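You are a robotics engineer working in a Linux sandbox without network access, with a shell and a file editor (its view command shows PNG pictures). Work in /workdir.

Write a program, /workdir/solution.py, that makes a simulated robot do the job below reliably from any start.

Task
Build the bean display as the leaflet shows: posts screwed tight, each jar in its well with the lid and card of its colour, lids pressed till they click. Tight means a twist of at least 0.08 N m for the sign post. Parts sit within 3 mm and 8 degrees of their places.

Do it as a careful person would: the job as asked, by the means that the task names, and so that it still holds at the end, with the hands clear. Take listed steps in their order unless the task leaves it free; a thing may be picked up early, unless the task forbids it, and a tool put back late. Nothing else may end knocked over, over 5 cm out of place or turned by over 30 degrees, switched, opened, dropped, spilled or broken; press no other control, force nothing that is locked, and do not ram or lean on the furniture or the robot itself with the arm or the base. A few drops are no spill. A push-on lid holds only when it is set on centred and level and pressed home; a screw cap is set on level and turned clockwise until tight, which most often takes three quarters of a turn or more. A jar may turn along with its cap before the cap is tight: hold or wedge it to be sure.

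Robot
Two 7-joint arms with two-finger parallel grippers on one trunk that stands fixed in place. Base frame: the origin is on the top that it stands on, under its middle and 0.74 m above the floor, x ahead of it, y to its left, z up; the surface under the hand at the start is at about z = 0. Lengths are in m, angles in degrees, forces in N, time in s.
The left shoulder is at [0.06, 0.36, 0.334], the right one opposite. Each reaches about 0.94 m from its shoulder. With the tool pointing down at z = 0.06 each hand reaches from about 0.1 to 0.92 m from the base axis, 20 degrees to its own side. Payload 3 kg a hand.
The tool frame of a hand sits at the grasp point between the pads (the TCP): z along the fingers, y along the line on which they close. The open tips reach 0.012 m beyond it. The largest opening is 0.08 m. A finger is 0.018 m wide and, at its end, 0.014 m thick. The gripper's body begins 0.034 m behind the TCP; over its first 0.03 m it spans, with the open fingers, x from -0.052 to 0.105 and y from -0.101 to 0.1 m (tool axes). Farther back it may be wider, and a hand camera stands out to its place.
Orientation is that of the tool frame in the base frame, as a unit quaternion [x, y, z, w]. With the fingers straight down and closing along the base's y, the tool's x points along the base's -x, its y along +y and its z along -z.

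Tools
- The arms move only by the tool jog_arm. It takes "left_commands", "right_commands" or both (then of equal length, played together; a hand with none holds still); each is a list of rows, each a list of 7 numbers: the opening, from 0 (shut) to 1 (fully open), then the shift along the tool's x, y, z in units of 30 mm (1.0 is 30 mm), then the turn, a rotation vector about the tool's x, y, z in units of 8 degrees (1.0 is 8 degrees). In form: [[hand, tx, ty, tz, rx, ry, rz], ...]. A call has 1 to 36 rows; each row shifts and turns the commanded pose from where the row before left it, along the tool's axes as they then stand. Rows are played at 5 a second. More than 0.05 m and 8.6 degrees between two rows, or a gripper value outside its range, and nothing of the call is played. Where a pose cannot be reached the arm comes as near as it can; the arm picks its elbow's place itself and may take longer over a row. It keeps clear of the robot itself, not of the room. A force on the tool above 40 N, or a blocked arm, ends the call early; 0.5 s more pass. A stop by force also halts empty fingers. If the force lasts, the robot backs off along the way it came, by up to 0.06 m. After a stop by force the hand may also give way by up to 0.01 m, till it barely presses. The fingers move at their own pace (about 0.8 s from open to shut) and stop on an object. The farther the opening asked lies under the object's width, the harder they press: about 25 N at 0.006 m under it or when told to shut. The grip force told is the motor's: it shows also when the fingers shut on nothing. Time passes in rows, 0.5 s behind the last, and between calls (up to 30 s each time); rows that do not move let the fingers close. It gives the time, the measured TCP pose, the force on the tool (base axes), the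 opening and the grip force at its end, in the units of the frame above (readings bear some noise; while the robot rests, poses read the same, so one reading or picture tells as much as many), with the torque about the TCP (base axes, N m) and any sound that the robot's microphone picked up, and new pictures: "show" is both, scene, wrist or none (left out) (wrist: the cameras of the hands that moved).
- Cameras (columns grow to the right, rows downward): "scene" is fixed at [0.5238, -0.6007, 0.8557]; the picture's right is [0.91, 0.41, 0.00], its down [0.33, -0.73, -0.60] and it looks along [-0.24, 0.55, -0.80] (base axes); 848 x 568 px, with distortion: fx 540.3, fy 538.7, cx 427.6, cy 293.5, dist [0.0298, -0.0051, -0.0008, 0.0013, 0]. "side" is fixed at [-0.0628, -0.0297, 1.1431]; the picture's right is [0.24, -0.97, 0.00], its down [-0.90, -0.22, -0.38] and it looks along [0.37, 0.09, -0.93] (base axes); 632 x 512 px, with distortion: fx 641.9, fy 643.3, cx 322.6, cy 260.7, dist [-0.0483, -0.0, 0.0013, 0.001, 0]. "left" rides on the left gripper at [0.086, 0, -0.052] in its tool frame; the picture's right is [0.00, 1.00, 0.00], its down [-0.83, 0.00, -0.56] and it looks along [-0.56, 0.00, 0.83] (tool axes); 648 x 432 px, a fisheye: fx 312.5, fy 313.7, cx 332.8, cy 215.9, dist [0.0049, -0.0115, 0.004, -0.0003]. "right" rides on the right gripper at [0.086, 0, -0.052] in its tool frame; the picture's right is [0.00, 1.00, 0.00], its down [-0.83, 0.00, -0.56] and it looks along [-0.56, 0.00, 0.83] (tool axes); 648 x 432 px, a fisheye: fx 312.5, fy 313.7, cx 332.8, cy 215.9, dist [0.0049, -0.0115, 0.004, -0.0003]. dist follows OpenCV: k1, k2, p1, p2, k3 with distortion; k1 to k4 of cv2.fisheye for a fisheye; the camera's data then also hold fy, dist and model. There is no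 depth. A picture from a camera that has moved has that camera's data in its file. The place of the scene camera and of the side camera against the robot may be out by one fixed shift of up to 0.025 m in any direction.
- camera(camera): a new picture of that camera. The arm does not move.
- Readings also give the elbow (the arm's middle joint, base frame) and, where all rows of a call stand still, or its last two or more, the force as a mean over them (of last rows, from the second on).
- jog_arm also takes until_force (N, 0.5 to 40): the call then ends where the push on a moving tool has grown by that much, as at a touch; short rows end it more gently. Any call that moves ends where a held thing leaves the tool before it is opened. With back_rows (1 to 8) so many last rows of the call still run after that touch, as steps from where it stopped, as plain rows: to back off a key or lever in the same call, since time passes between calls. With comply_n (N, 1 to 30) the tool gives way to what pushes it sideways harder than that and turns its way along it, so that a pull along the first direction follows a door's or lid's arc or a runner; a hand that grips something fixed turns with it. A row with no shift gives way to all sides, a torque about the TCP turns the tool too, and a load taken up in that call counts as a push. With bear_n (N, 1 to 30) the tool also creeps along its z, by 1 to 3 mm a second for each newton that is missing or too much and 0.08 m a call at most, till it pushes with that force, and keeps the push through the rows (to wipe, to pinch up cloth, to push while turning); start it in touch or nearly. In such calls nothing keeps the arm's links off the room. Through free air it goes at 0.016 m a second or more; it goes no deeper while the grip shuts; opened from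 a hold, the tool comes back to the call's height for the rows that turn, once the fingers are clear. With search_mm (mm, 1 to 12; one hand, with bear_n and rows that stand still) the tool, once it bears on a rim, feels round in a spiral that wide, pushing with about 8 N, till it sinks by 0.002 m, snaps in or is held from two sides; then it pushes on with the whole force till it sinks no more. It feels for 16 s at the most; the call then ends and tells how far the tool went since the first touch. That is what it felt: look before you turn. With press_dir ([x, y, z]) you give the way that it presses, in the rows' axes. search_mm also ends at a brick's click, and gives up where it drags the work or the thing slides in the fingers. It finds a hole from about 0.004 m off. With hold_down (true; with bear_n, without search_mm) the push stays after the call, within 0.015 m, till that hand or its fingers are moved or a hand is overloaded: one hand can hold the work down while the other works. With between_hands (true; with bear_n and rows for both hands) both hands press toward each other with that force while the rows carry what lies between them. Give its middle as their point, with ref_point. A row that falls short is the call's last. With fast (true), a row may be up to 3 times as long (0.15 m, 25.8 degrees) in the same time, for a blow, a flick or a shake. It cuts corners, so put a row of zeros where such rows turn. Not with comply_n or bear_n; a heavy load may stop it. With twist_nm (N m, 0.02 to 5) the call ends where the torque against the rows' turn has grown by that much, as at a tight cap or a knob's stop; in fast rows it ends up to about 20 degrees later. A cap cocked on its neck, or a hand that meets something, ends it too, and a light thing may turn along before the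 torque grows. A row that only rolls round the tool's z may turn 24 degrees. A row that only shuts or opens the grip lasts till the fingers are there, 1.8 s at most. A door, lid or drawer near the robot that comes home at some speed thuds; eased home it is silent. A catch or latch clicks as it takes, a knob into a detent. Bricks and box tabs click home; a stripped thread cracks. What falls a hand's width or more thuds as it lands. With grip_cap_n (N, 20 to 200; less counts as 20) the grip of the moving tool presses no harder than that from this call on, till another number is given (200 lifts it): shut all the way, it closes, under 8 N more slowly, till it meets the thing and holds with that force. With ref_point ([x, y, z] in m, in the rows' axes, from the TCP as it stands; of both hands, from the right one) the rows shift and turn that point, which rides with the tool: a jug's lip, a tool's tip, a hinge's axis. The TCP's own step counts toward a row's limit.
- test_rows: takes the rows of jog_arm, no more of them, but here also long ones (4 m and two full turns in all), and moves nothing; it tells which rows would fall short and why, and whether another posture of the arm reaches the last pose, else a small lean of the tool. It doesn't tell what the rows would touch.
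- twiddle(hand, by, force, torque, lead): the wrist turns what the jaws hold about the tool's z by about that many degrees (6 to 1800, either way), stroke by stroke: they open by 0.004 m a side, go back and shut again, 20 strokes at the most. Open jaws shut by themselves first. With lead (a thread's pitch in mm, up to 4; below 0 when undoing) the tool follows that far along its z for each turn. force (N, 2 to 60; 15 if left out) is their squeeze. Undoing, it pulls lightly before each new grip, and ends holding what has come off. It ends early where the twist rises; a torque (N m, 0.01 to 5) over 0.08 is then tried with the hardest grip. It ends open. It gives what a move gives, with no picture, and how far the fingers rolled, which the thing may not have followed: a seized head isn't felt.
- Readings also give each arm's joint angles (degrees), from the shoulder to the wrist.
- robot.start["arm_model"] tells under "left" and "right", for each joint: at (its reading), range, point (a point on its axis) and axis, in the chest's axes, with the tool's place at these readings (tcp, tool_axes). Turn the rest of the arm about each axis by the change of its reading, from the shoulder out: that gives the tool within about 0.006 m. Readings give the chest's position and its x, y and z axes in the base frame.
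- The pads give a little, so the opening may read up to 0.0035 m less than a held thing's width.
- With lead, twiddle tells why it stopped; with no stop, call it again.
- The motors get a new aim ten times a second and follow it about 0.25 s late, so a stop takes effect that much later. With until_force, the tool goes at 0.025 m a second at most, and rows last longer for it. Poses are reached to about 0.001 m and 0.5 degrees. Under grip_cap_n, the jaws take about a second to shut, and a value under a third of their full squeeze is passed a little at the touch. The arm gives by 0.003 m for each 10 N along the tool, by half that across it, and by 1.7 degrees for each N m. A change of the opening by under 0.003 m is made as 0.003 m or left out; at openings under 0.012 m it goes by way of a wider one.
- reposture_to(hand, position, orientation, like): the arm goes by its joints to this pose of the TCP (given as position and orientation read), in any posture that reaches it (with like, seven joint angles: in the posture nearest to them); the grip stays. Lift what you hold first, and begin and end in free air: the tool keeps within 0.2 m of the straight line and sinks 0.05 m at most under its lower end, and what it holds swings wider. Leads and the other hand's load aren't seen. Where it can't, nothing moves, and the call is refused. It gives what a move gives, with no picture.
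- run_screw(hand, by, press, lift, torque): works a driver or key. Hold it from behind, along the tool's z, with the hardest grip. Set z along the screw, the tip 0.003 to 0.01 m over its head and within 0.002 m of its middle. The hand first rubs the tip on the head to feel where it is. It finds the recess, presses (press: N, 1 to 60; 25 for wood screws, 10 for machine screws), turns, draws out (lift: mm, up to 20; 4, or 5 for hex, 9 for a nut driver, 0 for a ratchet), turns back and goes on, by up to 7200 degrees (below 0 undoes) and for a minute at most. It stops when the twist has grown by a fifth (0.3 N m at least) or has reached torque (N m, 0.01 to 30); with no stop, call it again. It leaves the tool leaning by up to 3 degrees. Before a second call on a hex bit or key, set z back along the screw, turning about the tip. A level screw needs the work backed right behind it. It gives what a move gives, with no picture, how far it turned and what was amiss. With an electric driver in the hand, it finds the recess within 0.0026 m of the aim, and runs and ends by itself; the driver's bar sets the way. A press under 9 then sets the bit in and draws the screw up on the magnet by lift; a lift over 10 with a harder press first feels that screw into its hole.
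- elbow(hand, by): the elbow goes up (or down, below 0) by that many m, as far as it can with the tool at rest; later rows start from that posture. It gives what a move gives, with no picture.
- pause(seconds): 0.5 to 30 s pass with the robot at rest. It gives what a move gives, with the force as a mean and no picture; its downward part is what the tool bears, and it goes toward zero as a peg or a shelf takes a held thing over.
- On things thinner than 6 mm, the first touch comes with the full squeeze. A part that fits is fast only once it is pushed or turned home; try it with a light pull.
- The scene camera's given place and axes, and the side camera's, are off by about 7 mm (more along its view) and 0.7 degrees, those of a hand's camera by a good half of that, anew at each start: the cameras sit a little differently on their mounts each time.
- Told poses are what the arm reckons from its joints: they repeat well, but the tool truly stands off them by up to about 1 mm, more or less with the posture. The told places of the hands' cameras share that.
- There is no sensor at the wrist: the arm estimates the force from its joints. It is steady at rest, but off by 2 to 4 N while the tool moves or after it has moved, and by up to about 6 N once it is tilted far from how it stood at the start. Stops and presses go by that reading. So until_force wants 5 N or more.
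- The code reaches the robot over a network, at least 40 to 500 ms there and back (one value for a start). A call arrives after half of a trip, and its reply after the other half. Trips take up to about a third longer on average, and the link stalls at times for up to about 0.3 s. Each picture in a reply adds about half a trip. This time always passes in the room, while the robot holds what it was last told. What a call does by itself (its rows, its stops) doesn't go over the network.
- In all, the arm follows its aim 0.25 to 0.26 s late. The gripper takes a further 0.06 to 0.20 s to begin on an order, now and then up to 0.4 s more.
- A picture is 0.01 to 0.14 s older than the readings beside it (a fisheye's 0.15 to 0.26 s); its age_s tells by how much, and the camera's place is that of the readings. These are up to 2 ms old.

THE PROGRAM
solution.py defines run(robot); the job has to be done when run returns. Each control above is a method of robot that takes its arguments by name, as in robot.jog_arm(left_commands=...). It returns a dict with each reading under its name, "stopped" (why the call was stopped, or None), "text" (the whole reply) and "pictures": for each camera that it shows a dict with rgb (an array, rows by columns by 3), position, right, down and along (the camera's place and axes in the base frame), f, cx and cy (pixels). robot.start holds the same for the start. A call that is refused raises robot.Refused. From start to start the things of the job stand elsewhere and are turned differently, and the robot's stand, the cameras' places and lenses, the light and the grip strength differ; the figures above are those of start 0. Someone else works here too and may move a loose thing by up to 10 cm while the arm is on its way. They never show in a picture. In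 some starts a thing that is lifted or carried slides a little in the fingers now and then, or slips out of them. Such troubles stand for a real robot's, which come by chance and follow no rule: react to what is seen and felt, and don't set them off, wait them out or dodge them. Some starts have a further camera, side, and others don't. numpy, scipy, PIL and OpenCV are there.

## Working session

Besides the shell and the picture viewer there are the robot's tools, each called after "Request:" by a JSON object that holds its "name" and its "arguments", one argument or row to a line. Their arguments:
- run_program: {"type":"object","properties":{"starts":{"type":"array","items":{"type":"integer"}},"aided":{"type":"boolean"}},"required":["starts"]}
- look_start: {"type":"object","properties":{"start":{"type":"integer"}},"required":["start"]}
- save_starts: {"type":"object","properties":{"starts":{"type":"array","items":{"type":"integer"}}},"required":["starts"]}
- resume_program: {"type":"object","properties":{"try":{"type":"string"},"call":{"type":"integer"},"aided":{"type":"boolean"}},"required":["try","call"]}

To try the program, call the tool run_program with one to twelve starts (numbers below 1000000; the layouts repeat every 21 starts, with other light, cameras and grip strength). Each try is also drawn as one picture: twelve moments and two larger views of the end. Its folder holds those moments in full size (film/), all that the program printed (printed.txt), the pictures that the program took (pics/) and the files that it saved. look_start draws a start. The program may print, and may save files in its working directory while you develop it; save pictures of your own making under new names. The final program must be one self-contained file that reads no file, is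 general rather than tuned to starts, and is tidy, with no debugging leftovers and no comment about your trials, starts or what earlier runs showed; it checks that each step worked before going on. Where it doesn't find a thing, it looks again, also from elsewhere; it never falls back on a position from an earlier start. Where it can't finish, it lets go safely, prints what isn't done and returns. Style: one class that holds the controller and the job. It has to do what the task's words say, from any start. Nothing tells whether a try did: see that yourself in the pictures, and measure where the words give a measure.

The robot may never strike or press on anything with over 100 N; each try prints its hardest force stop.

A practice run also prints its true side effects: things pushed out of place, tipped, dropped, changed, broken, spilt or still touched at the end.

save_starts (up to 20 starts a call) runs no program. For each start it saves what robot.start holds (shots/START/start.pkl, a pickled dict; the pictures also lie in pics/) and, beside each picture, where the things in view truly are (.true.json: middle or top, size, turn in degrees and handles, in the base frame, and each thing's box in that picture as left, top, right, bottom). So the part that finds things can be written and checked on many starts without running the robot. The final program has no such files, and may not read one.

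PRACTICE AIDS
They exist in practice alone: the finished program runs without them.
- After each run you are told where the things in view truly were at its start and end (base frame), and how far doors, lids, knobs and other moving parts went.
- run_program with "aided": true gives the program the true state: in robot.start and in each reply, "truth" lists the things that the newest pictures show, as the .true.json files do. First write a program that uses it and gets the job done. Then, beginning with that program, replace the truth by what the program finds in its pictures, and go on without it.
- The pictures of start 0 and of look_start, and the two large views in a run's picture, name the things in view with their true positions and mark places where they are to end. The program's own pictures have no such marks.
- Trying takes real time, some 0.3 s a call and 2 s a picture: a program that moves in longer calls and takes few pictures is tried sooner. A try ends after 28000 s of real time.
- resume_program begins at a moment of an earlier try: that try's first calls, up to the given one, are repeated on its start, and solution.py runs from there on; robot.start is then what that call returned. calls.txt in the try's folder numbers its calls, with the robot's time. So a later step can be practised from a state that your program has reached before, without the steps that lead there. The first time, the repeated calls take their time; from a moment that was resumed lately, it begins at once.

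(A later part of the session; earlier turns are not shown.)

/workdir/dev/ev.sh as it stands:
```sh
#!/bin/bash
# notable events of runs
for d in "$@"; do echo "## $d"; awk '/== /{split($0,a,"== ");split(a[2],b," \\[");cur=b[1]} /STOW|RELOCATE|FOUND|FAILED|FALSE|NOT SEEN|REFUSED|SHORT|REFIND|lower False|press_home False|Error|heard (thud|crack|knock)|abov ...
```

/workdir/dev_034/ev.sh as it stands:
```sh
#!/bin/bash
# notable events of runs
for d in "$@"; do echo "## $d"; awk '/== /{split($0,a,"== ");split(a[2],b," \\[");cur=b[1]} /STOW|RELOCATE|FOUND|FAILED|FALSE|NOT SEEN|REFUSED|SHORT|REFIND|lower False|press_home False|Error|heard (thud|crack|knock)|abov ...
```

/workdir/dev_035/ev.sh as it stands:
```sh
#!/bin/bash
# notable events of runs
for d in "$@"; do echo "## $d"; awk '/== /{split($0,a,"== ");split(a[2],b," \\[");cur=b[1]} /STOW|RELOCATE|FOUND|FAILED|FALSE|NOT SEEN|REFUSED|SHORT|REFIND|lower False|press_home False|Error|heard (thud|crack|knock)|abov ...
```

Request:
{"name": "run_program", "arguments": {
  "starts": [112,113,114,115,116,117,118,119,120,121]
}}

```text
start 112: the program ran to its end; ended at 1503 s after 631 calls; force stops 0; side effects: none; picture: runs/050_start112/film.png
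truly, at the start (base frame, m): house blend jar middle [0.074, -0.194, 0.031], turned -64.0 degrees; house blend card middle [0.382, -0.509, 0.028], turned -105.0 degrees; highland coffee jar middle [0.441, -0.029, 0.031], turned -133.0 degrees; highland coffee card middle [0.403, -0.432, 0.028], turned -105.0 degrees; filter coffee jar middle [0.532, 0.134, 0.031], turned 27.0 degrees; filter coffee card middle [0.436, -0.524, 0.028], turned -105.0 degrees; valley coffee jar middle [0.267, 0.105, 0.031], turned -41.0 degrees; valley coffee card middle [0.457, -0.447, 0.028], turned -105.0 degrees; brass finial middle [0.48, -0.164, 0.013], turned -165.0 degrees; brass finial middle [0.1, 0.234, 0.013], turned -75.0 degrees; header sign middle [0.357, -0.169, 0.023], turned -87.0 degrees; jar lid middle [0.169, -0.508, 0.008], turned 16.0 degrees; jar lid middle [0.418, -0.185, 0.008], turned -96.0 degrees; jar lid middle [0.265, -0.419, 0.008], turned -125.0 degrees; jar lid middle [0.464, -0.316, 0.008], turned 163.0 degrees; sign post middle [0.403, 0.123, 0.09], turned -85.0 degrees
truly, at the end (base frame, m): house blend jar middle [0.26, -0.018, 0.045], turned -49.0 degrees; house blend card middle [0.21, -0.019, 0.037], turned -89.0 degrees; highland coffee jar middle [0.261, -0.102, 0.045], turned -147.0 degrees; highland coffee card middle [0.211, -0.102, 0.037], turned -89.0 degrees; filter coffee jar middle [0.263, -0.186, 0.045], turned -3.0 degrees; filter coffee card middle [0.212, -0.188, 0.037], turned 91.0 degrees; valley coffee jar middle [0.265, -0.271, 0.045], turned 102.0 degrees; valley coffee card middle [0.213, -0.27, 0.037], turned 91.0 degrees; brass finial middle [0.3, 0.021, 0.181], turned -89.0 degrees; brass finial middle [0.305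, -0.308, 0.181], turned 1.0 degrees; header sign middle [0.302, -0.143, 0.146], turned -89.0 degrees; jar lid middle [0.26, -0.018, 0.074], turned -121.0 degrees; jar lid middle [0.261, -0.102, 0.074], turned -127.0 degrees; jar lid middle [0.263, -0.186, 0.074], turned -48.0 degrees; jar lid middle [0.265, -0.271, 0.074], turned 133.0 degrees; sign post middle [0.304, -0.309, 0.1], turned -131.0 degrees
151 pics; 631 calls; cpu 273 clock 1503.5 MB 319

start 113: the program ran to its end; ended at 1392 s after 585 calls; force stops 0; side effects: none; picture: runs/050_start113/film.png
truly, at the start (base frame, m): house blend jar middle [0.046, 0.209, 0.031], turned 25.0 degrees; house blend card middle [0.352, -0.399, 0.028], turned -85.0 degrees; highland coffee jar middle [0.135, 0.191, 0.031], turned -71.0 degrees; highland coffee card middle [0.345, -0.319, 0.028], turned -85.0 degrees; filter coffee jar middle [0.117, 0.103, 0.031], turned 2.0 degrees; filter coffee card middle [0.408, -0.394, 0.028], turned -85.0 degrees; valley coffee jar middle [0.324, 0.259, 0.031], turned -88.0 degrees; valley coffee card middle [0.401, -0.314, 0.028], turned -85.0 degrees; brass finial middle [0.441, -0.1, 0.013], turned -27.0 degrees; brass finial middle [0.428, 0.126, 0.013], turned -66.0 degrees; header sign middle [0.354, 0.003, 0.023], turned -91.0 degrees; jar lid middle [0.25, -0.426, 0.008], turned 152.0 degrees; jar lid middle [0.447, 0.045, 0.008], turned -146.0 degrees; jar lid middle [0.216, -0.311, 0.008], turned -19.0 degrees; jar lid middle [0.447, -0.168, 0.008], turned -154.0 degrees; sign post middle [0.428, 0.269, 0.09], turned -73.0 degrees
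truly, at the end (base frame, m): house blend jar middle [0.26, 0.106, 0.045], turned 64.0 degrees; house blend card middle [0.208, 0.105, 0.037], turned 90.0 degrees; highland coffee jar middle [0.259, 0.021, 0.045], turned -101.0 degrees; highland coffee card middle [0.208, 0.022, 0.037], turned -90.0 degrees; filter coffee jar middle [0.258, -0.062, 0.045], turned -43.0 degrees; filter coffee card middle [0.207, -0.063, 0.037], turned -91.0 degrees; valley coffee jar middle [0.257, -0.148, 0.045], turned -8.0 degrees; valley coffee card middle [0.206, -0.146, 0.037], turned -91.0 degrees; brass finial middle [0.297, -0.187, 0.181], turned 33.0 degrees; brass finial middle [0.3, 0.143, 0.181], turned 114.0 degrees; header sign middle [0.297, -0.022, 0.146], turned -91.0 degrees; jar lid middle [0.26, 0.106, 0.074], turned -13.0 degrees; jar lid middle [0.259, 0.021, 0.074], turned -162.0 degrees; jar lid middle [0.258, -0.062, 0.074], turned 10.0 degrees; jar lid middle [0.257, -0.148, 0.074], turned 41.0 degrees; sign post middle [0.297, -0.186, 0.1], turned -112.0 degrees
140 pics; 585 calls; cpu 198 clock 1392.4 MB 319

start 114: the program ran to its end; ended at 1540 s after 638 calls; force stops 0; side effects: none; picture: runs/050_start114/film.png
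truly, at the start (base frame, m): house blend jar middle [0.219, 0.355, 0.031], turned -33.0 degrees; house blend card middle [0.273, -0.391, 0.028], turned -92.0 degrees; highland coffee jar middle [0.011, 0.098, 0.031], turned 72.0 degrees; highland coffee card middle [0.275, -0.311, 0.028], turned -92.0 degrees; filter coffee jar middle [0.341, 0.333, 0.031], turned 79.0 degrees; filter coffee card middle [0.329, -0.393, 0.028], turned -92.0 degrees; valley coffee jar middle [0.171, 0.253, 0.031], turned -70.0 degrees; valley coffee card middle [0.331, -0.313, 0.028], turned -92.0 degrees; brass finial middle [0.425, 0.002, 0.013], turned -94.0 degrees; brass finial middle [0.088, 0.195, 0.013], turned -36.0 degrees; header sign middle [0.318, -0.002, 0.023], turned -83.0 degrees; jar lid middle [0.195, -0.502, 0.008], turned -76.0 degrees; jar lid middle [0.411, -0.187, 0.008], turned -103.0 degrees; jar lid middle [0.297, -0.514, 0.008], turned 100.0 degrees; jar lid middle [0.503, -0.333, 0.008], turned 117.0 degrees; sign post middle [0.412, 0.189, 0.09], turned -98.0 degrees
truly, at the end (base frame, m): house blend jar middle [0.239, 0.052, 0.045], turned -129.0 degrees; house blend card middle [0.186, 0.056, 0.037], turned 86.0 degrees; highland coffee jar middle [0.23, -0.032, 0.045], turned 52.0 degrees; highland coffee card middle [0.18, -0.027, 0.037], turned 85.0 degrees; filter coffee jar middle [0.224, -0.116, 0.045], turned 169.0 degrees; filter coffee card middle [0.173, -0.112, 0.037], turned -95.0 degrees; valley coffee jar middle [0.217, -0.199, 0.045], turned 45.0 degrees; valley coffee card middle [0.166, -0.194, 0.037], turned -95.0 degrees; brass finial middle [0.253, -0.241, 0.181], turned 171.0 degrees; brass finial middle [0.281, 0.088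, 0.181], turned -21.0 degrees; header sign middle [0.267, -0.077, 0.146], turned -95.0 degrees; jar lid middle [0.239, 0.052, 0.074], turned 144.0 degrees; jar lid middle [0.23, -0.032, 0.074], turned -64.0 degrees; jar lid middle [0.224, -0.116, 0.074], turned -159.0 degrees; jar lid middle [0.217, -0.199, 0.074], turned -98.0 degrees; sign post middle [0.254, -0.241, 0.1], turned -144.0 degrees
143 pics; 638 calls; cpu 236 clock 1539.8 MB 337

start 115: the program ran to its end; ended at 1405 s after 628 calls; force stops 0; side effects: none; picture: runs/050_start115/film.png
truly, at the start (base frame, m): house blend jar middle [0.302, 0.3, 0.031], turned -167.0 degrees; house blend card middle [0.305, -0.4, 0.028], turned -90.0 degrees; highland coffee jar middle [0.043, 0.184, 0.031], turned -29.0 degrees; highland coffee card middle [0.306, -0.32, 0.028], turned -90.0 degrees; filter coffee jar middle [0.102, 0.095, 0.031], turned 164.0 degrees; filter coffee card middle [0.361, -0.4, 0.028], turned -90.0 degrees; valley coffee jar middle [0.254, 0.189, 0.031], turned 4.0 degrees; valley coffee card middle [0.362, -0.32, 0.028], turned -90.0 degrees; brass finial middle [0.535, 0.209, 0.013], turned 1.0 degrees; brass finial middle [0.44, 0.009, 0.013], turned -167.0 degrees; header sign middle [0.369, -0.072, 0.023], turned -96.0 degrees; jar lid middle [0.463, -0.383, 0.008], turned 172.0 degrees; jar lid middle [0.449, -0.257, 0.008], turned -77.0 degrees; jar lid middle [0.198, -0.429, 0.008], turned -13.0 degrees; jar lid middle [0.11, -0.231, 0.008], turned 59.0 degrees; sign post middle [0.452, 0.215, 0.09], turned -86.0 degrees
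truly, at the end (base frame, m): house blend jar middle [0.26, 0.055, 0.045], turned -123.0 degrees; house blend card middle [0.209, 0.056, 0.037], turned 90.0 degrees; highland coffee jar middle [0.26, -0.029, 0.045], turned -89.0 degrees; highland coffee card middle [0.209, -0.029, 0.037], turned 90.0 degrees; filter coffee jar middle [0.258, -0.112, 0.045], turned 178.0 degrees; filter coffee card middle [0.208, -0.112, 0.037], turned 89.0 degrees; valley coffee jar middle [0.258, -0.197, 0.045], turned -130.0 degrees; valley coffee card middle [0.207, -0.198, 0.037], turned -90.0 degrees; brass finial middle [0.299, -0.237, 0.181], turned -179.0 degrees; brass finial middle [0.301, 0.093, 0.181], turned 43.0 degrees; header sign middle [0.3, -0.071, 0.146], turned -90.0 degrees; jar lid middle [0.26, 0.055, 0.074], turned -144.0 degrees; jar lid middle [0.26, -0.029, 0.074], turned -26.0 degrees; jar lid middle [0.258, -0.112, 0.074], turned 36.0 degrees; jar lid middle [0.258, -0.197, 0.074], turned 105.0 degrees; sign post middle [0.298, -0.236, 0.1], turned -115.0 degrees
146 pics; 628 calls; cpu 174 clock 1404.8 MB 317

start 116: the program ran to its end; ended at 1735 s after 676 calls; force stops 0; side effects: none; picture: runs/050_start116/film.png
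truly, at the start (base frame, m): house blend jar middle [0.284, 0.401, 0.031], turned -98.0 degrees; house blend card middle [0.277, -0.24, 0.028], turned -97.0 degrees; highland coffee jar middle [0.207, 0.406, 0.031], turned -177.0 degrees; highland coffee card middle [0.286, -0.161, 0.028], turned -97.0 degrees; filter coffee jar middle [0.086, 0.145, 0.031], turned 151.0 degrees; filter coffee card middle [0.333, -0.246, 0.028], turned -97.0 degrees; valley coffee jar middle [0.268, 0.524, 0.031], turned -14.0 degrees; valley coffee card middle [0.342, -0.167, 0.028], turned -97.0 degrees; brass finial middle [0.403, 0.22, 0.013], turned -116.0 degrees; brass finial middle [0.151, 0.226, 0.013], turned 157.0 degrees; header sign middle [0.348, 0.112, 0.023], turned -89.0 degrees; jar lid middle [0.436, -0.317, 0.008], turned 51.0 degrees; jar lid middle [0.404, 0.077, 0.008], turned -84.0 degrees; jar lid middle [0.141, -0.132, 0.008], turned -142.0 degrees; jar lid middle [0.406, -0.019, 0.008], turned 96.0 degrees; sign post middle [0.385, 0.461, 0.09], turned -77.0 degrees
truly, at the end (base frame, m): house blend jar middle [0.258, 0.252, 0.045], turned 140.0 degrees; house blend card middle [0.208, 0.253, 0.037], turned 90.0 degrees; highland coffee jar middle [0.26, 0.169, 0.045], turned 95.0 degrees; highland coffee card middle [0.208, 0.169, 0.037], turned -90.0 degrees; filter coffee jar middle [0.259, 0.085, 0.045], turned 91.0 degrees; filter coffee card middle [0.209, 0.086, 0.037], turned -90.0 degrees; valley coffee jar middle [0.26, 0.001, 0.045], turned 136.0 degrees; valley coffee card middle [0.208, 0.002, 0.037], turned -90.0 degrees; brass finial middle [0.3, -0.037, 0.181], turned -56.0 degrees; brass finial middle [0.299, 0.293, 0.181],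 turned 128.0 degrees; header sign middle [0.299, 0.129, 0.146], turned -90.0 degrees; jar lid middle [0.258, 0.252, 0.074], turned -173.0 degrees; jar lid middle [0.26, 0.169, 0.074], turned -54.0 degrees; jar lid middle [0.259, 0.085, 0.074], turned -157.0 degrees; jar lid middle [0.26, 0.001, 0.074], turned -159.0 degrees; sign post middle [0.3, -0.037, 0.1], turned -147.0 degrees
157 pics; 676 calls; cpu 277 clock 1734.7 MB 315

start 117: the program ran to its end; ended at 1480 s after 631 calls; force stops 0; side effects: none; picture: runs/050_start117/film.png
truly, at the start (base frame, m): house blend jar middle [0.457, 0.09, 0.031], turned 124.0 degrees; house blend card middle [0.35, -0.543, 0.028], turned -63.0 degrees; highland coffee jar middle [0.456, -0.114, 0.031], turned 12.0 degrees; highland coffee card middle [0.314, -0.472, 0.028], turned -63.0 degrees; filter coffee jar middle [0.449, -0.031, 0.031], turned 24.0 degrees; filter coffee card middle [0.4, -0.518, 0.028], turned -63.0 degrees; valley coffee jar middle [0.142, 0.233, 0.031], turned 55.0 degrees; valley coffee card middle [0.364, -0.447, 0.028], turned -63.0 degrees; brass finial middle [0.078, 0.048, 0.013], turned 120.0 degrees; brass finial middle [0.119, -0.145, 0.013], turned -122.0 degrees; header sign middle [0.375, -0.192, 0.023], turned -90.0 degrees; jar lid middle [0.23, -0.498, 0.008], turned 72.0 degrees; jar lid middle [0.127, -0.212, 0.008], turned 47.0 degrees; jar lid middle [0.222, -0.415, 0.008], turned -14.0 degrees; jar lid middle [0.445, -0.233, 0.008], turned -41.0 degrees; sign post middle [0.32, 0.148, 0.09], turned -105.0 degrees
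truly, at the end (base frame, m): house blend jar middle [0.266, -0.026, 0.045], turned -128.0 degrees; house blend card middle [0.215, -0.029, 0.037], turned -88.0 degrees; highland coffee jar middle [0.27, -0.111, 0.045], turned 14.0 degrees; highland coffee card middle [0.219, -0.112, 0.037], turned 92.0 degrees; filter coffee jar middle [0.272, -0.194, 0.045], turned 26.0 degrees; filter coffee card middle [0.222, -0.196, 0.037], turned 93.0 degrees; valley coffee jar middle [0.276, -0.279, 0.045], turned 163.0 degrees; valley coffee card middle [0.226, -0.281, 0.037], turned 92.0 degrees; brass finial middle [0.305, 0.014, 0.181], turned 32.0 degrees; brass finial middle [0.318, -0.316, 0.181], turned -75.0 degrees; header sign middle [0.312, -0.152, 0.146], turned -88.0 degrees; jar lid middle [0.266, -0.026, 0.074], turned -92.0 degrees; jar lid middle [0.27, -0.111, 0.074], turned 64.0 degrees; jar lid middle [0.272, -0.194, 0.074], turned 63.0 degrees; jar lid middle [0.276, -0.279, 0.074], turned 141.0 degrees; sign post middle [0.305, 0.013, 0.1], turned -112.0 degrees
146 pics; 631 calls; cpu 216 clock 1480.4 MB 311

start 118: the program ran to its end; ended at 1412 s after 615 calls; force stops 0; side effects: none; picture: runs/050_start118/film.png
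truly, at the start (base frame, m): house blend jar middle [0.509, 0.276, 0.031], turned -98.0 degrees; house blend card middle [0.31, -0.359, 0.028], turned -90.0 degrees; highland coffee jar middle [0.089, -0.038, 0.031], turned 169.0 degrees; highland coffee card middle [0.31, -0.279, 0.028], turned -90.0 degrees; filter coffee jar middle [0.319, 0.236, 0.031], turned -143.0 degrees; filter coffee card middle [0.366, -0.359, 0.028], turned -90.0 degrees; valley coffee jar middle [0.066, 0.187, 0.031], turned -122.0 degrees; valley coffee card middle [0.366, -0.279, 0.028], turned -90.0 degrees; brass finial middle [0.485, 0.022, 0.013], turned 95.0 degrees; brass finial middle [0.206, 0.257, 0.013], turned 137.0 degrees; header sign middle [0.387, -0.034, 0.023], turned -91.0 degrees; jar lid middle [0.491, -0.339, 0.008], turned -136.0 degrees; jar lid middle [0.451, -0.082, 0.008], turned -129.0 degrees; jar lid middle [0.217, -0.303, 0.008], turned -55.0 degrees; jar lid middle [0.277, -0.502, 0.008], turned -155.0 degrees; sign post middle [0.41, 0.268, 0.09], turned -81.0 degrees
truly, at the end (base frame, m): house blend jar middle [0.26, 0.107, 0.045], turned 171.0 degrees; house blend card middle [0.208, 0.106, 0.037], turned 90.0 degrees; highland coffee jar middle [0.259, 0.021, 0.045], turned -161.0 degrees; highland coffee card middle [0.208, 0.022, 0.037], turned -90.0 degrees; filter coffee jar middle [0.258, -0.062, 0.045], turned -128.0 degrees; filter coffee card middle [0.207, -0.062, 0.037], turned -90.0 degrees; valley coffee jar middle [0.256, -0.146, 0.045], turned 15.0 degrees; valley coffee card middle [0.207, -0.146, 0.037], turned 89.0 degrees; brass finial middle [0.298, -0.185, 0.181], turned 6.0 degrees; brass finial middle [0.299, 0.145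, 0.181], turned 92.0 degrees; header sign middle [0.298, -0.019, 0.146], turned -90.0 degrees; jar lid middle [0.26, 0.107, 0.074], turned -43.0 degrees; jar lid middle [0.259, 0.021, 0.074], turned -98.0 degrees; jar lid middle [0.258, -0.062, 0.074], turned -25.0 degrees; jar lid middle [0.256, -0.146, 0.074], turned -35.0 degrees; sign post middle [0.297, -0.185, 0.1], turned -139.0 degrees
139 pics; 612 calls; cpu 226 clock 1412.4 MB 315

start 119: the program ran to its end; ended at 1512 s after 645 calls; force stops 0; side effects: none; picture: runs/050_start119/film.png
truly, at the start (base frame, m): house blend jar middle [0.459, 0.263, 0.031], turned 85.0 degrees; house blend card middle [0.26, -0.5, 0.028], turned -87.0 degrees; highland coffee jar middle [0.168, 0.101, 0.031], turned -90.0 degrees; highland coffee card middle [0.255, -0.42, 0.028], turned -87.0 degrees; filter coffee jar middle [0.298, 0.077, 0.031], turned 69.0 degrees; filter coffee card middle [0.315, -0.497, 0.028], turned -87.0 degrees; valley coffee jar middle [0.11, 0.178, 0.031], turned -22.0 degrees; valley coffee card middle [0.311, -0.417, 0.028], turned -87.0 degrees; brass finial middle [0.323, 0.238, 0.013], turned -107.0 degrees; brass finial middle [0.463, -0.085, 0.013], turned -127.0 degrees; header sign middle [0.379, -0.091, 0.023], turned -89.0 degrees; jar lid middle [0.454, -0.263, 0.008], turned -14.0 degrees; jar lid middle [0.442, -0.166, 0.008], turned 104.0 degrees; jar lid middle [0.137, -0.584, 0.008], turned 71.0 degrees; jar lid middle [0.395, -0.437, 0.008], turned -135.0 degrees; sign post middle [0.453, 0.071, 0.09], turned -83.0 degrees
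truly, at the end (base frame, m): house blend jar middle [0.265, -0.028, 0.045], turned 147.0 degrees; house blend card middle [0.214, -0.03, 0.037], turned -88.0 degrees; highland coffee jar middle [0.269, -0.111, 0.045], turned -137.0 degrees; highland coffee card middle [0.217, -0.114, 0.037], turned 93.0 degrees; filter coffee jar middle [0.272, -0.195, 0.045], turned 56.0 degrees; filter coffee card middle [0.221, -0.197, 0.037], turned 92.0 degrees; valley coffee jar middle [0.276, -0.279, 0.045], turned 55.0 degrees; valley coffee card middle [0.225, -0.282, 0.037], turned -88.0 degrees; brass finial middle [0.303, 0.013, 0.181], turned -134.0 degrees; brass finial middle [0.317, -0.316, 0.181], turned 145.0 degrees; header sign middle [0.31, -0.152, 0.146], turned -88.0 degrees; jar lid middle [0.265, -0.028, 0.074], turned -116.0 degrees; jar lid middle [0.269, -0.111, 0.074], turned 75.0 degrees; jar lid middle [0.272, -0.195, 0.074], turned 163.0 degrees; jar lid middle [0.276, -0.279, 0.074], turned -41.0 degrees; sign post middle [0.303, 0.013, 0.1], turned -98.0 degrees
155 pics; 645 calls; cpu 227 clock 1512.1 MB 316

start 120: the program ran to its end; ended at 1641 s after 618 calls; force stops 0; side effects: none; picture: runs/050_start120/film.png
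truly, at the start (base frame, m): house blend jar middle [0.072, 0.206, 0.031], turned 126.0 degrees; house blend card middle [0.315, -0.192, 0.028], turned -93.0 degrees; highland coffee jar middle [0.198, 0.549, 0.031], turned -61.0 degrees; highland coffee card middle [0.32, -0.112, 0.028], turned -93.0 degrees; filter coffee jar middle [0.311, 0.567, 0.031], turned -155.0 degrees; filter coffee card middle [0.371, -0.195, 0.028], turned -93.0 degrees; valley coffee jar middle [0.291, 0.432, 0.031], turned 19.0 degrees; valley coffee card middle [0.376, -0.115, 0.028], turned -93.0 degrees; brass finial middle [0.525, 0.46, 0.013], turned -102.0 degrees; brass finial middle [0.476, 0.084, 0.013], turned -21.0 degrees; header sign middle [0.349, 0.128, 0.023], turned -91.0 degrees; jar lid middle [0.164, -0.163, 0.008], turned -153.0 degrees; jar lid middle [0.462, 0.21, 0.008], turned 119.0 degrees; jar lid middle [0.251, -0.235, 0.008], turned 7.0 degrees; jar lid middle [0.452, -0.108, 0.008], turned -111.0 degrees; sign post middle [0.421, 0.407, 0.09], turned -58.0 degrees
truly, at the end (base frame, m): house blend jar middle [0.26, 0.256, 0.045], turned 51.0 degrees; house blend card middle [0.208, 0.256, 0.037], turned 90.0 degrees; highland coffee jar middle [0.259, 0.172, 0.045], turned -166.0 degrees; highland coffee card middle [0.208, 0.172, 0.037], turned -90.0 degrees; filter coffee jar middle [0.259, 0.089, 0.045], turned 130.0 degrees; filter coffee card middle [0.208, 0.088, 0.037], turned -90.0 degrees; valley coffee jar middle [0.258, 0.004, 0.045], turned -161.0 degrees; valley coffee card middle [0.208, 0.005, 0.037], turned 90.0 degrees; brass finial middle [0.299, -0.035, 0.181], turned -147.0 degrees; brass finial middle [0.299, 0.296, 0.181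], turned 39.0 degrees; header sign middle [0.298, 0.129, 0.146], turned -90.0 degrees; jar lid middle [0.26, 0.256, 0.074], turned 57.0 degrees; jar lid middle [0.259, 0.172, 0.074], turned 135.0 degrees; jar lid middle [0.259, 0.089, 0.074], turned -23.0 degrees; jar lid middle [0.258, 0.004, 0.074], turned -156.0 degrees; sign post middle [0.299, -0.035, 0.1], turned -110.0 degrees
140 pics; 615 calls; cpu 212 clock 1640.4 MB 314

start 121: the program ran to its end; ended at 1708 s after 613 calls; force stops 0; side effects: none; picture: runs/050_start121/film.png
truly, at the start (base frame, m): house blend jar middle [0.17, 0.256, 0.031], turned -122.0 degrees; house blend card middle [0.351, -0.505, 0.028], turned -89.0 degrees; highland coffee jar middle [0.093, -0.111, 0.031], turned -126.0 degrees; highland coffee card middle [0.349, -0.425, 0.028], turned -89.0 degrees; filter coffee jar middle [0.218, 0.086, 0.031], turned -147.0 degrees; filter coffee card middle [0.407, -0.504, 0.028], turned -89.0 degrees; valley coffee jar middle [0.087, 0.053, 0.031], turned 84.0 degrees; valley coffee card middle [0.405, -0.424, 0.028], turned -89.0 degrees; brass finial middle [0.396, -0.18, 0.013], turned -76.0 degrees; brass finial middle [0.455, -0.107, 0.013], turned -56.0 degrees; header sign middle [0.358, -0.17, 0.023], turned -90.0 degrees; jar lid middle [0.242, -0.558, 0.008], turned -174.0 degrees; jar lid middle [0.412, -0.332, 0.008], turned -86.0 degrees; jar lid middle [0.251, -0.428, 0.008], turned -15.0 degrees; jar lid middle [0.382, -0.622, 0.008], turned -175.0 degrees; sign post middle [0.43, 0.057, 0.09], turned -96.0 degrees
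truly, at the end (base frame, m): house blend jar middle [0.266, -0.028, 0.045], turned -165.0 degrees; house blend card middle [0.216, -0.031, 0.037], turned -88.0 degrees; highland coffee jar middle [0.27, -0.115, 0.045], turned -169.0 degrees; highland coffee card middle [0.219, -0.115, 0.037], turned 92.0 degrees; filter coffee jar middle [0.272, -0.197, 0.045], turned -100.0 degrees; filter coffee card middle [0.222, -0.199, 0.037], turned 92.0 degrees; valley coffee jar middle [0.276, -0.282, 0.045], turned -161.0 degrees; valley coffee card middle [0.226, -0.282, 0.037], turned -88.0 degrees; brass finial middle [0.318, -0.319, 0.181], turned -14.0 degrees; brass finial middle [0.305, 0.011, 0.181], turned 27.0 degrees; header sign middle [0.311, -0.155, 0.146], turned -88.0 degrees; jar lid middle [0.266, -0.028, 0.074], turned 55.0 degrees; jar lid middle [0.27, -0.115, 0.074], turned -69.0 degrees; jar lid middle [0.272, -0.197, 0.074], turned 47.0 degrees; jar lid middle [0.276, -0.282, 0.074], turned -83.0 degrees; sign post middle [0.318, -0.319, 0.1], turned -114.0 degrees
141 pics; 610 calls; cpu 245 clock 1707.3 MB 314
```

```bash
cd /workdir; rm -rf dev_050; mkdir dev_050; cp dev/p[0-9]_*.py dev_050/; cat dev/p[0-8]_*.py dev/p9_*.py > solution_050.py; dev/ev.sh $(cd runs; ls -d 050_*) | grep -v "(True,)" | cut -c1-170; grep -c DONE runs/050_*/log.txt
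```

```text
## 050_start112
:   REFIND BASE [-2.6 -6.4  0. ] 0.635321642038924
yellow jar:   STOW
yellow jar:   RELOCATE yellow jar
yellow jar:   FOUND [68.7 62.4 25.4] lean 90.0 0.0
yellow jar:   CARRY_OUT FAILED
red lid:   [308] SHORT right by [ 0.   0.  -4.4] [ 0.04  0.   -0.11] at [260.9 -16.5  85.1] q [ 53.6   9.4  14.2 153.3 -92.5  39.8 -27.2] 
red lid:   [311] SHORT right by [ 0.1 -0.1 -7. ] [ 0.04 -0.15 -0.11] at [260.9 -16.9  83. ] q [ 53.7   9.9  14.3 153.1 -92.3  40.4 -27.2] 
blue lid: #81 take_aim v2 m0.93 c1.43 d[ 0.1  0.8 -5.7] r0.6 lean0.7
blue lid:   [348] SHORT right by [-0.7 -0.8 -3.6] [ 0.08  0.13 -0.05] at [ 261.9 -186.8   91.9] q [ 32.    7.2   5.7 152.4   4.5  60.9   3.
blue lid:   [351] SHORT right by [-0.7 -0.5 -5.8] [ 0.04 -0.14 -0.02] at [ 262.1 -186.7   87.9] q [ 31.9   8.1   5.8 152.2   4.4  60.5   3.
yellow lid:   [382] SHORT left by [ 0.1  0.4 -4.2] [-0.11 -0.   -0.  ] at [ 264.  -271.3   81.1] q [ 40.5  46.4  35.9  99.1 -37.4  46.3  95.2
yellow lid:   [385] SHORT left by [ 0.4  0.7 -6.9] [-0.    0.23  0.11] at [ 264.4 -270.8   79. ] q [ 40.8  46.5  35.5  99.1 -37.3  46.   95.2
green lid:   [412] SHORT left by [-0.5  0.9 -4.4] [-0.03 -0.11  0.  ] at [ 261.5 -101.3   81.2] q [ 64.3  19.2   1.9 137.2  -3.   22.4  39.3
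green lid:   [415] SHORT left by [-0.6  0.6 -7.1] [0.31 0.27 0.  ] at [ 261.6 -101.7   79.4] q [ 64.2  19.5   1.9 137.   -3.   22.5  39.5] |
## 050_start113
red lid:   [261] SHORT right by [ 0.3  0.1 -4.8] [-0.36  0.15 -0.01] at [259.9 106.5  83.4] q [ 62.4  22.   12.4 133.4 -78.9  45.  -38. ] 
blue lid:   [293] SHORT left by [-0.2  0.8 -4.5] [-0.02 -0.16  0.  ] at [258.3 -63.   81.4] q [ 63.3  15.4   1.4 143.7  -0.6  20.5 -40.3] |
blue lid:   [296] SHORT left by [-0.7  1.  -6.7] [-0.07  0.09 -0.  ] at [258.1 -62.3  80.2] q [ 62.9  15.5   1.8 143.9  -0.5  19.9 -40.4] |
yellow lid:   [329] SHORT left by [-0.3  0.  -4.6] [ 0.11 -0.01  0.11] at [ 258.1 -147.7   80.1] q [  63.1   24.3    5.3  128.    -5.3   27.8
green lid:   [358] SHORT left by [-0.2  0.6 -4.3] [ 0.04  0.11 -0.  ] at [260.7  20.4  81. ] q [ 57.9   7.7   1.2 157.4  -2.3  13.9  15.8] |
green lid:   [361] SHORT left by [-0.1  0.3 -6.9] [-0.11  0.04 -0.  ] at [260.7  19.4  79.9] q [ 57.7   8.    1.4 157.4  -2.4  13.3  15.8] |
red card: #105 take_aim v2 m0.93 c1.46 d[ 0.4 -1.6 -3.3] r5.3 lean5.2
## 050_start114
:   REFIND BASE [-11.9   1.   -0. ] -4.895002692301515
red lid:   [305] SHORT right by [ 0.5 -0.5 -4.6] [0.13 0.5  0.04] at [237.3  51.9  83.5] q [ 63.3  16.4  12.7 142.4 -77.3  45.5 -31.1] | [
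yellow lid:   [343] SHORT right by [-0.2 -0.7 -4.7] [-0.08 -0.03  0.18] at [ 217.1 -199.3   84. ] q [ 63.9  -4.7 -11.1 169.4 -23.9  43.6 -10.
blue lid:   [377] SHORT right by [-0.2 -0.2 -4.6] [ 0.1   0.05 -0.01] at [ 223.7 -116.3   82.8] q [ 52.9  -1.5   3.2 165.8   0.9  29.4  -0.
green lid:   [403] SHORT right by [ 0.  -0.5 -4.4] [-0.21  0.15 -0.  ] at [229.9 -31.6  81.1] q [ 58.3   5.1   3.9 161.7  -2.5  12.2   9.3] 
green lid:   [406] SHORT right by [-0.2 -0.5 -6.9] [-0.31  0.1  -0.  ] at [229.7 -31.2  79.8] q [ 58.1   5.4   4.  161.7  -2.8  11.8   9.6] 
red card: #94 take_aim v2 m0.90 c1.54 d[ 0.4 -2.1 -5.8] r7.1 lean7.1
## 050_start115
post:   STOW
post:   RELOCATE post
post:   FOUND [-0.5  0.1  0. ] lean 0.0 0.67
post:   CARRY_OUT FAILED
post: #31 take_aim v2 m0.76 c1.29 d[ 3.1  1.7 19.1] r0.4 lean0.4
blue lid:   [293] SHORT right by [-0.9 -0.1 -4.2] [-0.14 -0.04 -0.06] at [ 257.4 -112.4   83.2] q [ 39.5  14.7   6.2 143.   10.3  63.4   8.
yellow lid:   [325] SHORT left by [-0.1 -0.3 -4.3] [ 0.11 -0.1  -0.13] at [ 257.9 -197.1   85. ] q [ 89.   31.2 -19.8 134.2 -12.3 -13.9  27. 
yellow lid:   [328] SHORT left by [ 0.   0.2 -6.8] [ 0.22 -0.13 -0.04] at [ 258.3 -197.2   83.1] q [ 89.1  31.5 -19.9 134.1 -12.  -14.3  26.7
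yellow lid:   [329] SHORT left by [-0.1  0.2 -3. ] [ 0.06  0.1  -0.02] at [ 258.2 -197.    83.2] q [ 89.1  31.5 -19.8 134.1 -12.  -14.2  26.7
red lid:   [358] SHORT right by [ 0.   0.1 -4.3] [-0.11  0.12 -0.  ] at [259.7  56.2  80.2] q [ 63.1  14.9   1.1 144.8  -3.1  19.8  67.6] 
green lid:   [387] SHORT right by [-0.3 -0.4 -4.8] [0. 0. 0.] at [260.  -28.9  80.8] q [ 56.    7.    2.4 158.6  -2.5  13.5  31.3] | []
## 050_start116
yellow lid:   [304] SHORT right by [-0.2 -0.6 -5.1] [ 0.08 -0.08  0.01] at [259.4   1.3  82.9] q [ 65.2  12.2  -2.6 144.9 -10.3  35.9 -18.6] 
blue lid:   [340] SHORT left by [ 0.   0.1 -4.5] [-0.04 -0.11  0.  ] at [261.2  83.6  81.7] q [  53.5    2.     0.5  165.9    0.5   12.2 -1
blue lid:   [343] SHORT left by [-0.1  0.3 -7.3] [0. 0. 0.] at [260.7  84.   80.8] q [  53.2    2.1    0.8  166.     0.6   12.1 -171.4] | [
green lid:   [375] SHORT right by [-0.1 -0.2 -4.9] [ 0.14 -0.08  0.  ] at [260.9 169.6  80.8] q [ 68.   26.5   1.2 124.   -2.   28.9  40.8] 
red lid:   [403] SHORT right by [-0.3 -0.3 -4.6] [0. 0. 0.] at [259.2 254.1  80. ] q [ 70.8  36.5   1.2 105.7  -0.7  37.  -17.8] | ['head 
green card:   FINISH FALSE
green card: #122 take_aim v2 m0.60 c1.29 d[-0.1  4.5 -1.9] r11.3 lean11.4
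green card: #126 seen_in v2 m0.75 c0.71 d[-0.1 -3.9  2.3] r5.0 lean4.8
finial:   [643] SHORT right by [ 0.3 -0.4  3.3] [-0.05 -0.   -0.06] at [299.7 292.9 183.4] q [ 69.7  34.6   0.1  91.    0.   54.3 -20.2] 
finial:   [645] SHORT right by [ 0.3 -0.3  3.3] [-0.05 -0.   -0.06] at [299.7 293.  183.4] q [ 69.7  34.6   0.1  91.    0.   54.3 -20.2] 
finial:   [646] SHORT right by [ 0.4 -0.3  3.3] [-0.05  0.16 -0.06] at [299.8 293.  183.4] q [ 69.7  34.7   0.2  90.9   0.   54.5 -20.2] 
## 050_start117
:   REFIND BASE [-7.3 -8.2 -0.1] 2.316056717787019
blue lid:   [286] SHORT right by [-1.  -0.3 -4.2] [0.13 0.04 0.08] at [ 270.9 -194.3   84.9] q [ 34.9   2.2   2.  159.4   3.3  48.    1.9] 
blue lid:   [289] SHORT right by [-1.3 -0.9 -6.4] [ 0.03 -0.11  0.01] at [ 271.2 -194.1   83.7] q [ 34.8   2.5   2.1 159.4   3.2  47.7   2.
red lid:   [323] SHORT right by [-0.2 -0.3 -4.8] [0. 0. 0.] at [264.  -25.5  85. ] q [ 47.3   7.5  12.1 154.3 -87.4  25.9 -39.6] | []
red lid:   [326] SHORT right by [-0.2 -0.1 -6.8] [-0.03 -0.    0.11] at [263.9 -25.6  83.9] q [ 47.3   7.7  12.2 154.2 -87.9  26.2 -39.1] 
green lid:   [357] SHORT left by [-0.2  0.1 -4.5] [0. 0. 0.] at [ 269.3 -110.4   83.9] q [ 54.6  20.1  12.8 142.2  19.4   3.6 -40.9] | []
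green lid:   [360] SHORT left by [-0.2  0.2 -6.7] [ 0.08  0.24 -0.03] at [ 269.7 -110.9   82.5] q [ 53.4  20.4  13.9 142.1  19.5   3.5 -41.3
yellow lid:   [389] SHORT left by [-0.2  0.5 -4.5] [-0.21  0.14  0.  ] at [ 274.1 -279.5   80.1] q [  40.    48.7   36.5   95.4  -35.6   48.4
## 050_start118
yellow lid:   [272] SHORT right by [-0.2 -0.7 -4.3] [-0.08  0.1   0.15] at [ 256.3 -145.9   83.5] q [ 53.7  -2.6  -5.2 167.4 -21.2  27.7 -21.
yellow lid:   [275] SHORT right by [-0.5 -0.5 -5.8] [ 0.08 -0.24  0.03] at [ 256.4 -145.9   82.6] q [ 53.5  -2.4  -5.  167.5 -21.7  27.3 -20.
blue lid:   [307] SHORT left by [-0.1  0.4 -4.3] [ 0.24  0.27 -0.  ] at [259.4 -62.5  81.7] q [ 61.5  15.3   3.  143.7  -0.2  20.5 -55.8] |
blue lid:   [310] SHORT left by [-0.2  0.5 -6.7] [ 0.11 -0.2   0.  ] at [259.1 -62.7  80.4] q [ 61.3  15.6   3.1 143.8  -0.6  20.1 -55.4] |
red lid:   [347] SHORT right by [-0.1  0.  -4.6] [0.   0.   0.11] at [260.5 107.4  80.4] q [  62.7   20.2    3.7  135.2   -2.4   24.8 -126
red lid:   [350] SHORT right by [ 0.  -0.3 -6.5] [ 0.   -0.    0.23] at [261.1 107.3  76.9] q [  62.4   20.7    3.9  135.2   -2.8   24.2 -
green lid:   [378] SHORT right by [-0.4 -0.7 -4.5] [0.11 0.03 0.  ] at [259.9  22.4  81.7] q [ 61.3  11.4   0.9 150.8  -2.5  16.5  34.8] | [
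green lid:   [381] SHORT right by [ 0.  -0.8 -6.2] [-0.25  0.05  0.14] at [260.6  22.3  80.2] q [ 61.5  11.8   0.6 150.7  -3.1  16.4  35.3] 
yellow card:   [513] REFUSED reposture_to right [ 82.  25.  54. 155. -45. 103.  45.] [ 0.02 -0.18  0.14]
yellow card:   [514] REFUSED reposture_to right [ 82.  25.  54. 155. -45. 103.  45.] [ 0.02 -0.18  0.14]
yellow card:   [515] REFUSED reposture_to right [ 82.  25.  54. 155. -45. 103.  45.] [ 0.02 -0.18  0.14]
## 050_start119
:   REFIND BASE [-7.9 -8.1 -0. ] 2.3658271098491905
green jar:   RELOCATE green jar
green jar:   FOUND [56.2 67.5  0. ] lean 0.0 0.0
green jar:   CARRY_OUT FAILED
yellow lid:   [294] SHORT right by [-0.6 -0.4 -4.3] [ 0.08 -0.08  0.11] at [ 279.5 -272.3   83.3] q [  41.    -2.7  -11.7  167.2  -24.2   44.
blue lid:   [330] SHORT right by [-0.6 -0.9 -4.7] [ 0.11  0.03 -0.03] at [ 272.5 -195.    83.8] q [  35.9    2.7    0.8  159.     3.    48.
green lid:   [357] SHORT left by [-0.5  0.5 -4.9] [0.03 0.11 0.11] at [ 269.6 -111.5   81.3] q [ 64.2  20.7   1.7 134.4  -2.5  24.1  40.5] |
green lid:   [360] SHORT left by [ 0.   0.7 -7.1] [-0.05 -0.22 -0.11] at [ 269.8 -111.7   80.2] q [ 64.3  20.8   1.6 134.6  -2.9  23.5  40.8
red lid:   [388] SHORT left by [-0.3  0.2 -4.8] [0. 0. 0.] at [265.  -29.1  80.4] q [ 58.7  12.6   3.2 149.1   0.3  17.5 -40.9] | []
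finial:   [634] SHORT left by [-0.  -0.   3.7] [-0.2  -0.24  0.04] at [ 317.4 -320.8  183.6] q [ 67.5  40.5   2.4  81.1  -1.9  57.9 -17.3
finial:   [636] SHORT left by [-0.  -0.   3.7] [-0.2  -0.24  0.04] at [ 317.4 -320.8  183.6] q [ 67.5  40.5   2.4  81.1  -1.9  57.9 -17.3
finial:   [637] SHORT left by [-0.  -0.   3.5] [-0.13 -0.16  0.04] at [ 317.4 -320.8  183.4] q [ 67.5  40.6   2.4  81.   -1.9  58.1 -17.3
## 050_start120
post: #25 finish v2 m0.88 c2.00 d[0.2 0.3 3.8] r0.3 lean0.2
red lid:   [287] SHORT right by [ 0.  -0.4 -4.3] [0. 0. 0.] at [260.5 255.9  85. ] q [  34.6   42.9   29.5  115.2  -65.7    2.1 -152. ] | 
red lid:   [290] SHORT right by [-0.1  0.  -6.7] [-0.08  0.08  0.02] at [259.7 256.1  84. ] q [  34.8   43.    29.3  115.1  -66.2    1.8 -
green lid:   [362] SHORT right by [ 0.   0.  -4.4] [-0.16  0.04  0.  ] at [259.8 173.7  80.3] q [  68.8   27.1    0.6  122.8   -0.1   30.  -
yellow lid:   [368] REFUSED reposture_to left [ 81. -19.  55. 167. -43.  88. -64.] [0.08 0.13 0.24]
yellow lid:   [369] REFUSED reposture_to left [ 81. -19.  55. 167. -43.  88. -64.] [0.08 0.13 0.24]
yellow lid:   [370] REFUSED reposture_to left [ 81. -19.  55. 167. -43.  88. -64.] [0.08 0.13 0.24]
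yellow lid:   [394] SHORT right by [-0.4  0.  -3.1] [0.   0.   0.92] at [256.6   4.6  82. ] q [  57.1    9.7    4.1  153.2   -2.5   17.2 -102
yellow lid:   [399] SHORT right by [-0.3 -0.2 -4.3] [-0.13 -0.1   0.  ] at [256.5   4.8  81.8] q [  56.9    9.7    4.3  153.2   -2.7   17.2 -
yellow lid:   [402] SHORT right by [-0.8 -0.4 -6.9] [ 0.1  -0.13  0.11] at [256.4   4.6  81. ] q [  56.7    9.9    4.5  153.2   -3.1   16.9 -
## 050_start121
:   REFIND BASE [-6.4 -8.1 -0. ] 2.51555468957386
yellow lid:   [284] SHORT right by [-0.9 -0.9 -3.6] [ 0.15 -0.04 -0.01] at [ 276.3 -273.9   86.1] q [ 37.   -3.9  -7.6 167.9 -24.1  44.6 -11.
yellow lid:   [287] SHORT right by [-1.  -1.  -6.8] [ 0.3  -0.5   0.02] at [ 276.5 -273.6   84.6] q [ 36.9  -3.5  -7.4 167.8 -24.3  44.3 -11.
blue lid:   [317] REFUSED reposture_to left [ -5. -26.  66. 163. -64. -22.  75.] [ 0.19 -0.04  0.2 ]
blue lid:   [318] REFUSED reposture_to left [ -5. -26.  66. 163. -64. -22.  75.] [ 0.19 -0.04  0.2 ]
blue lid:   [319] REFUSED reposture_to left [ -5. -26.  66. 163. -64. -22.  75.] [ 0.19 -0.04  0.2 ]
blue lid:   [330] SHORT right by [-0.7 -0.3 -4.4] [-0.06  0.1  -0.11] at [ 271.3 -194.1   83.7] q [ 31.1   2.8   5.8 159.    2.7  48.5   2.
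green lid:   [361] SHORT right by [-0.6 -0.6 -4.4] [ 0.01 -0.01 -0.05] at [ 269.4 -111.6   83.7] q [ 46.7   2.1   3.  160.3   0.6  31.3   1.
green lid:   [364] SHORT right by [-0.4 -0.9 -6. ] [0.27 0.26 0.11] at [ 269.7 -111.5   82.6] q [ 46.5   2.3   3.1 160.4   0.9  30.9   1.4] 
red lid:   [401] SHORT right by [-0.2  0.1 -4.4] [-0.12  0.11 -0.01] at [265.4 -25.   81.2] q [ 33.5   8.9  19.6 155.  -65.7  15.8 -66.5] 
runs/050_start112/log.txt:1
runs/050_start113/log.txt:1
runs/050_start114/log.txt:1
runs/050_start115/log.txt:1
runs/050_start116/log.txt:1
runs/050_start117/log.txt:1
runs/050_start118/log.txt:1
runs/050_start119/log.txt:1
runs/050_start120/log.txt:1
runs/050_start121/log.txt:1
```

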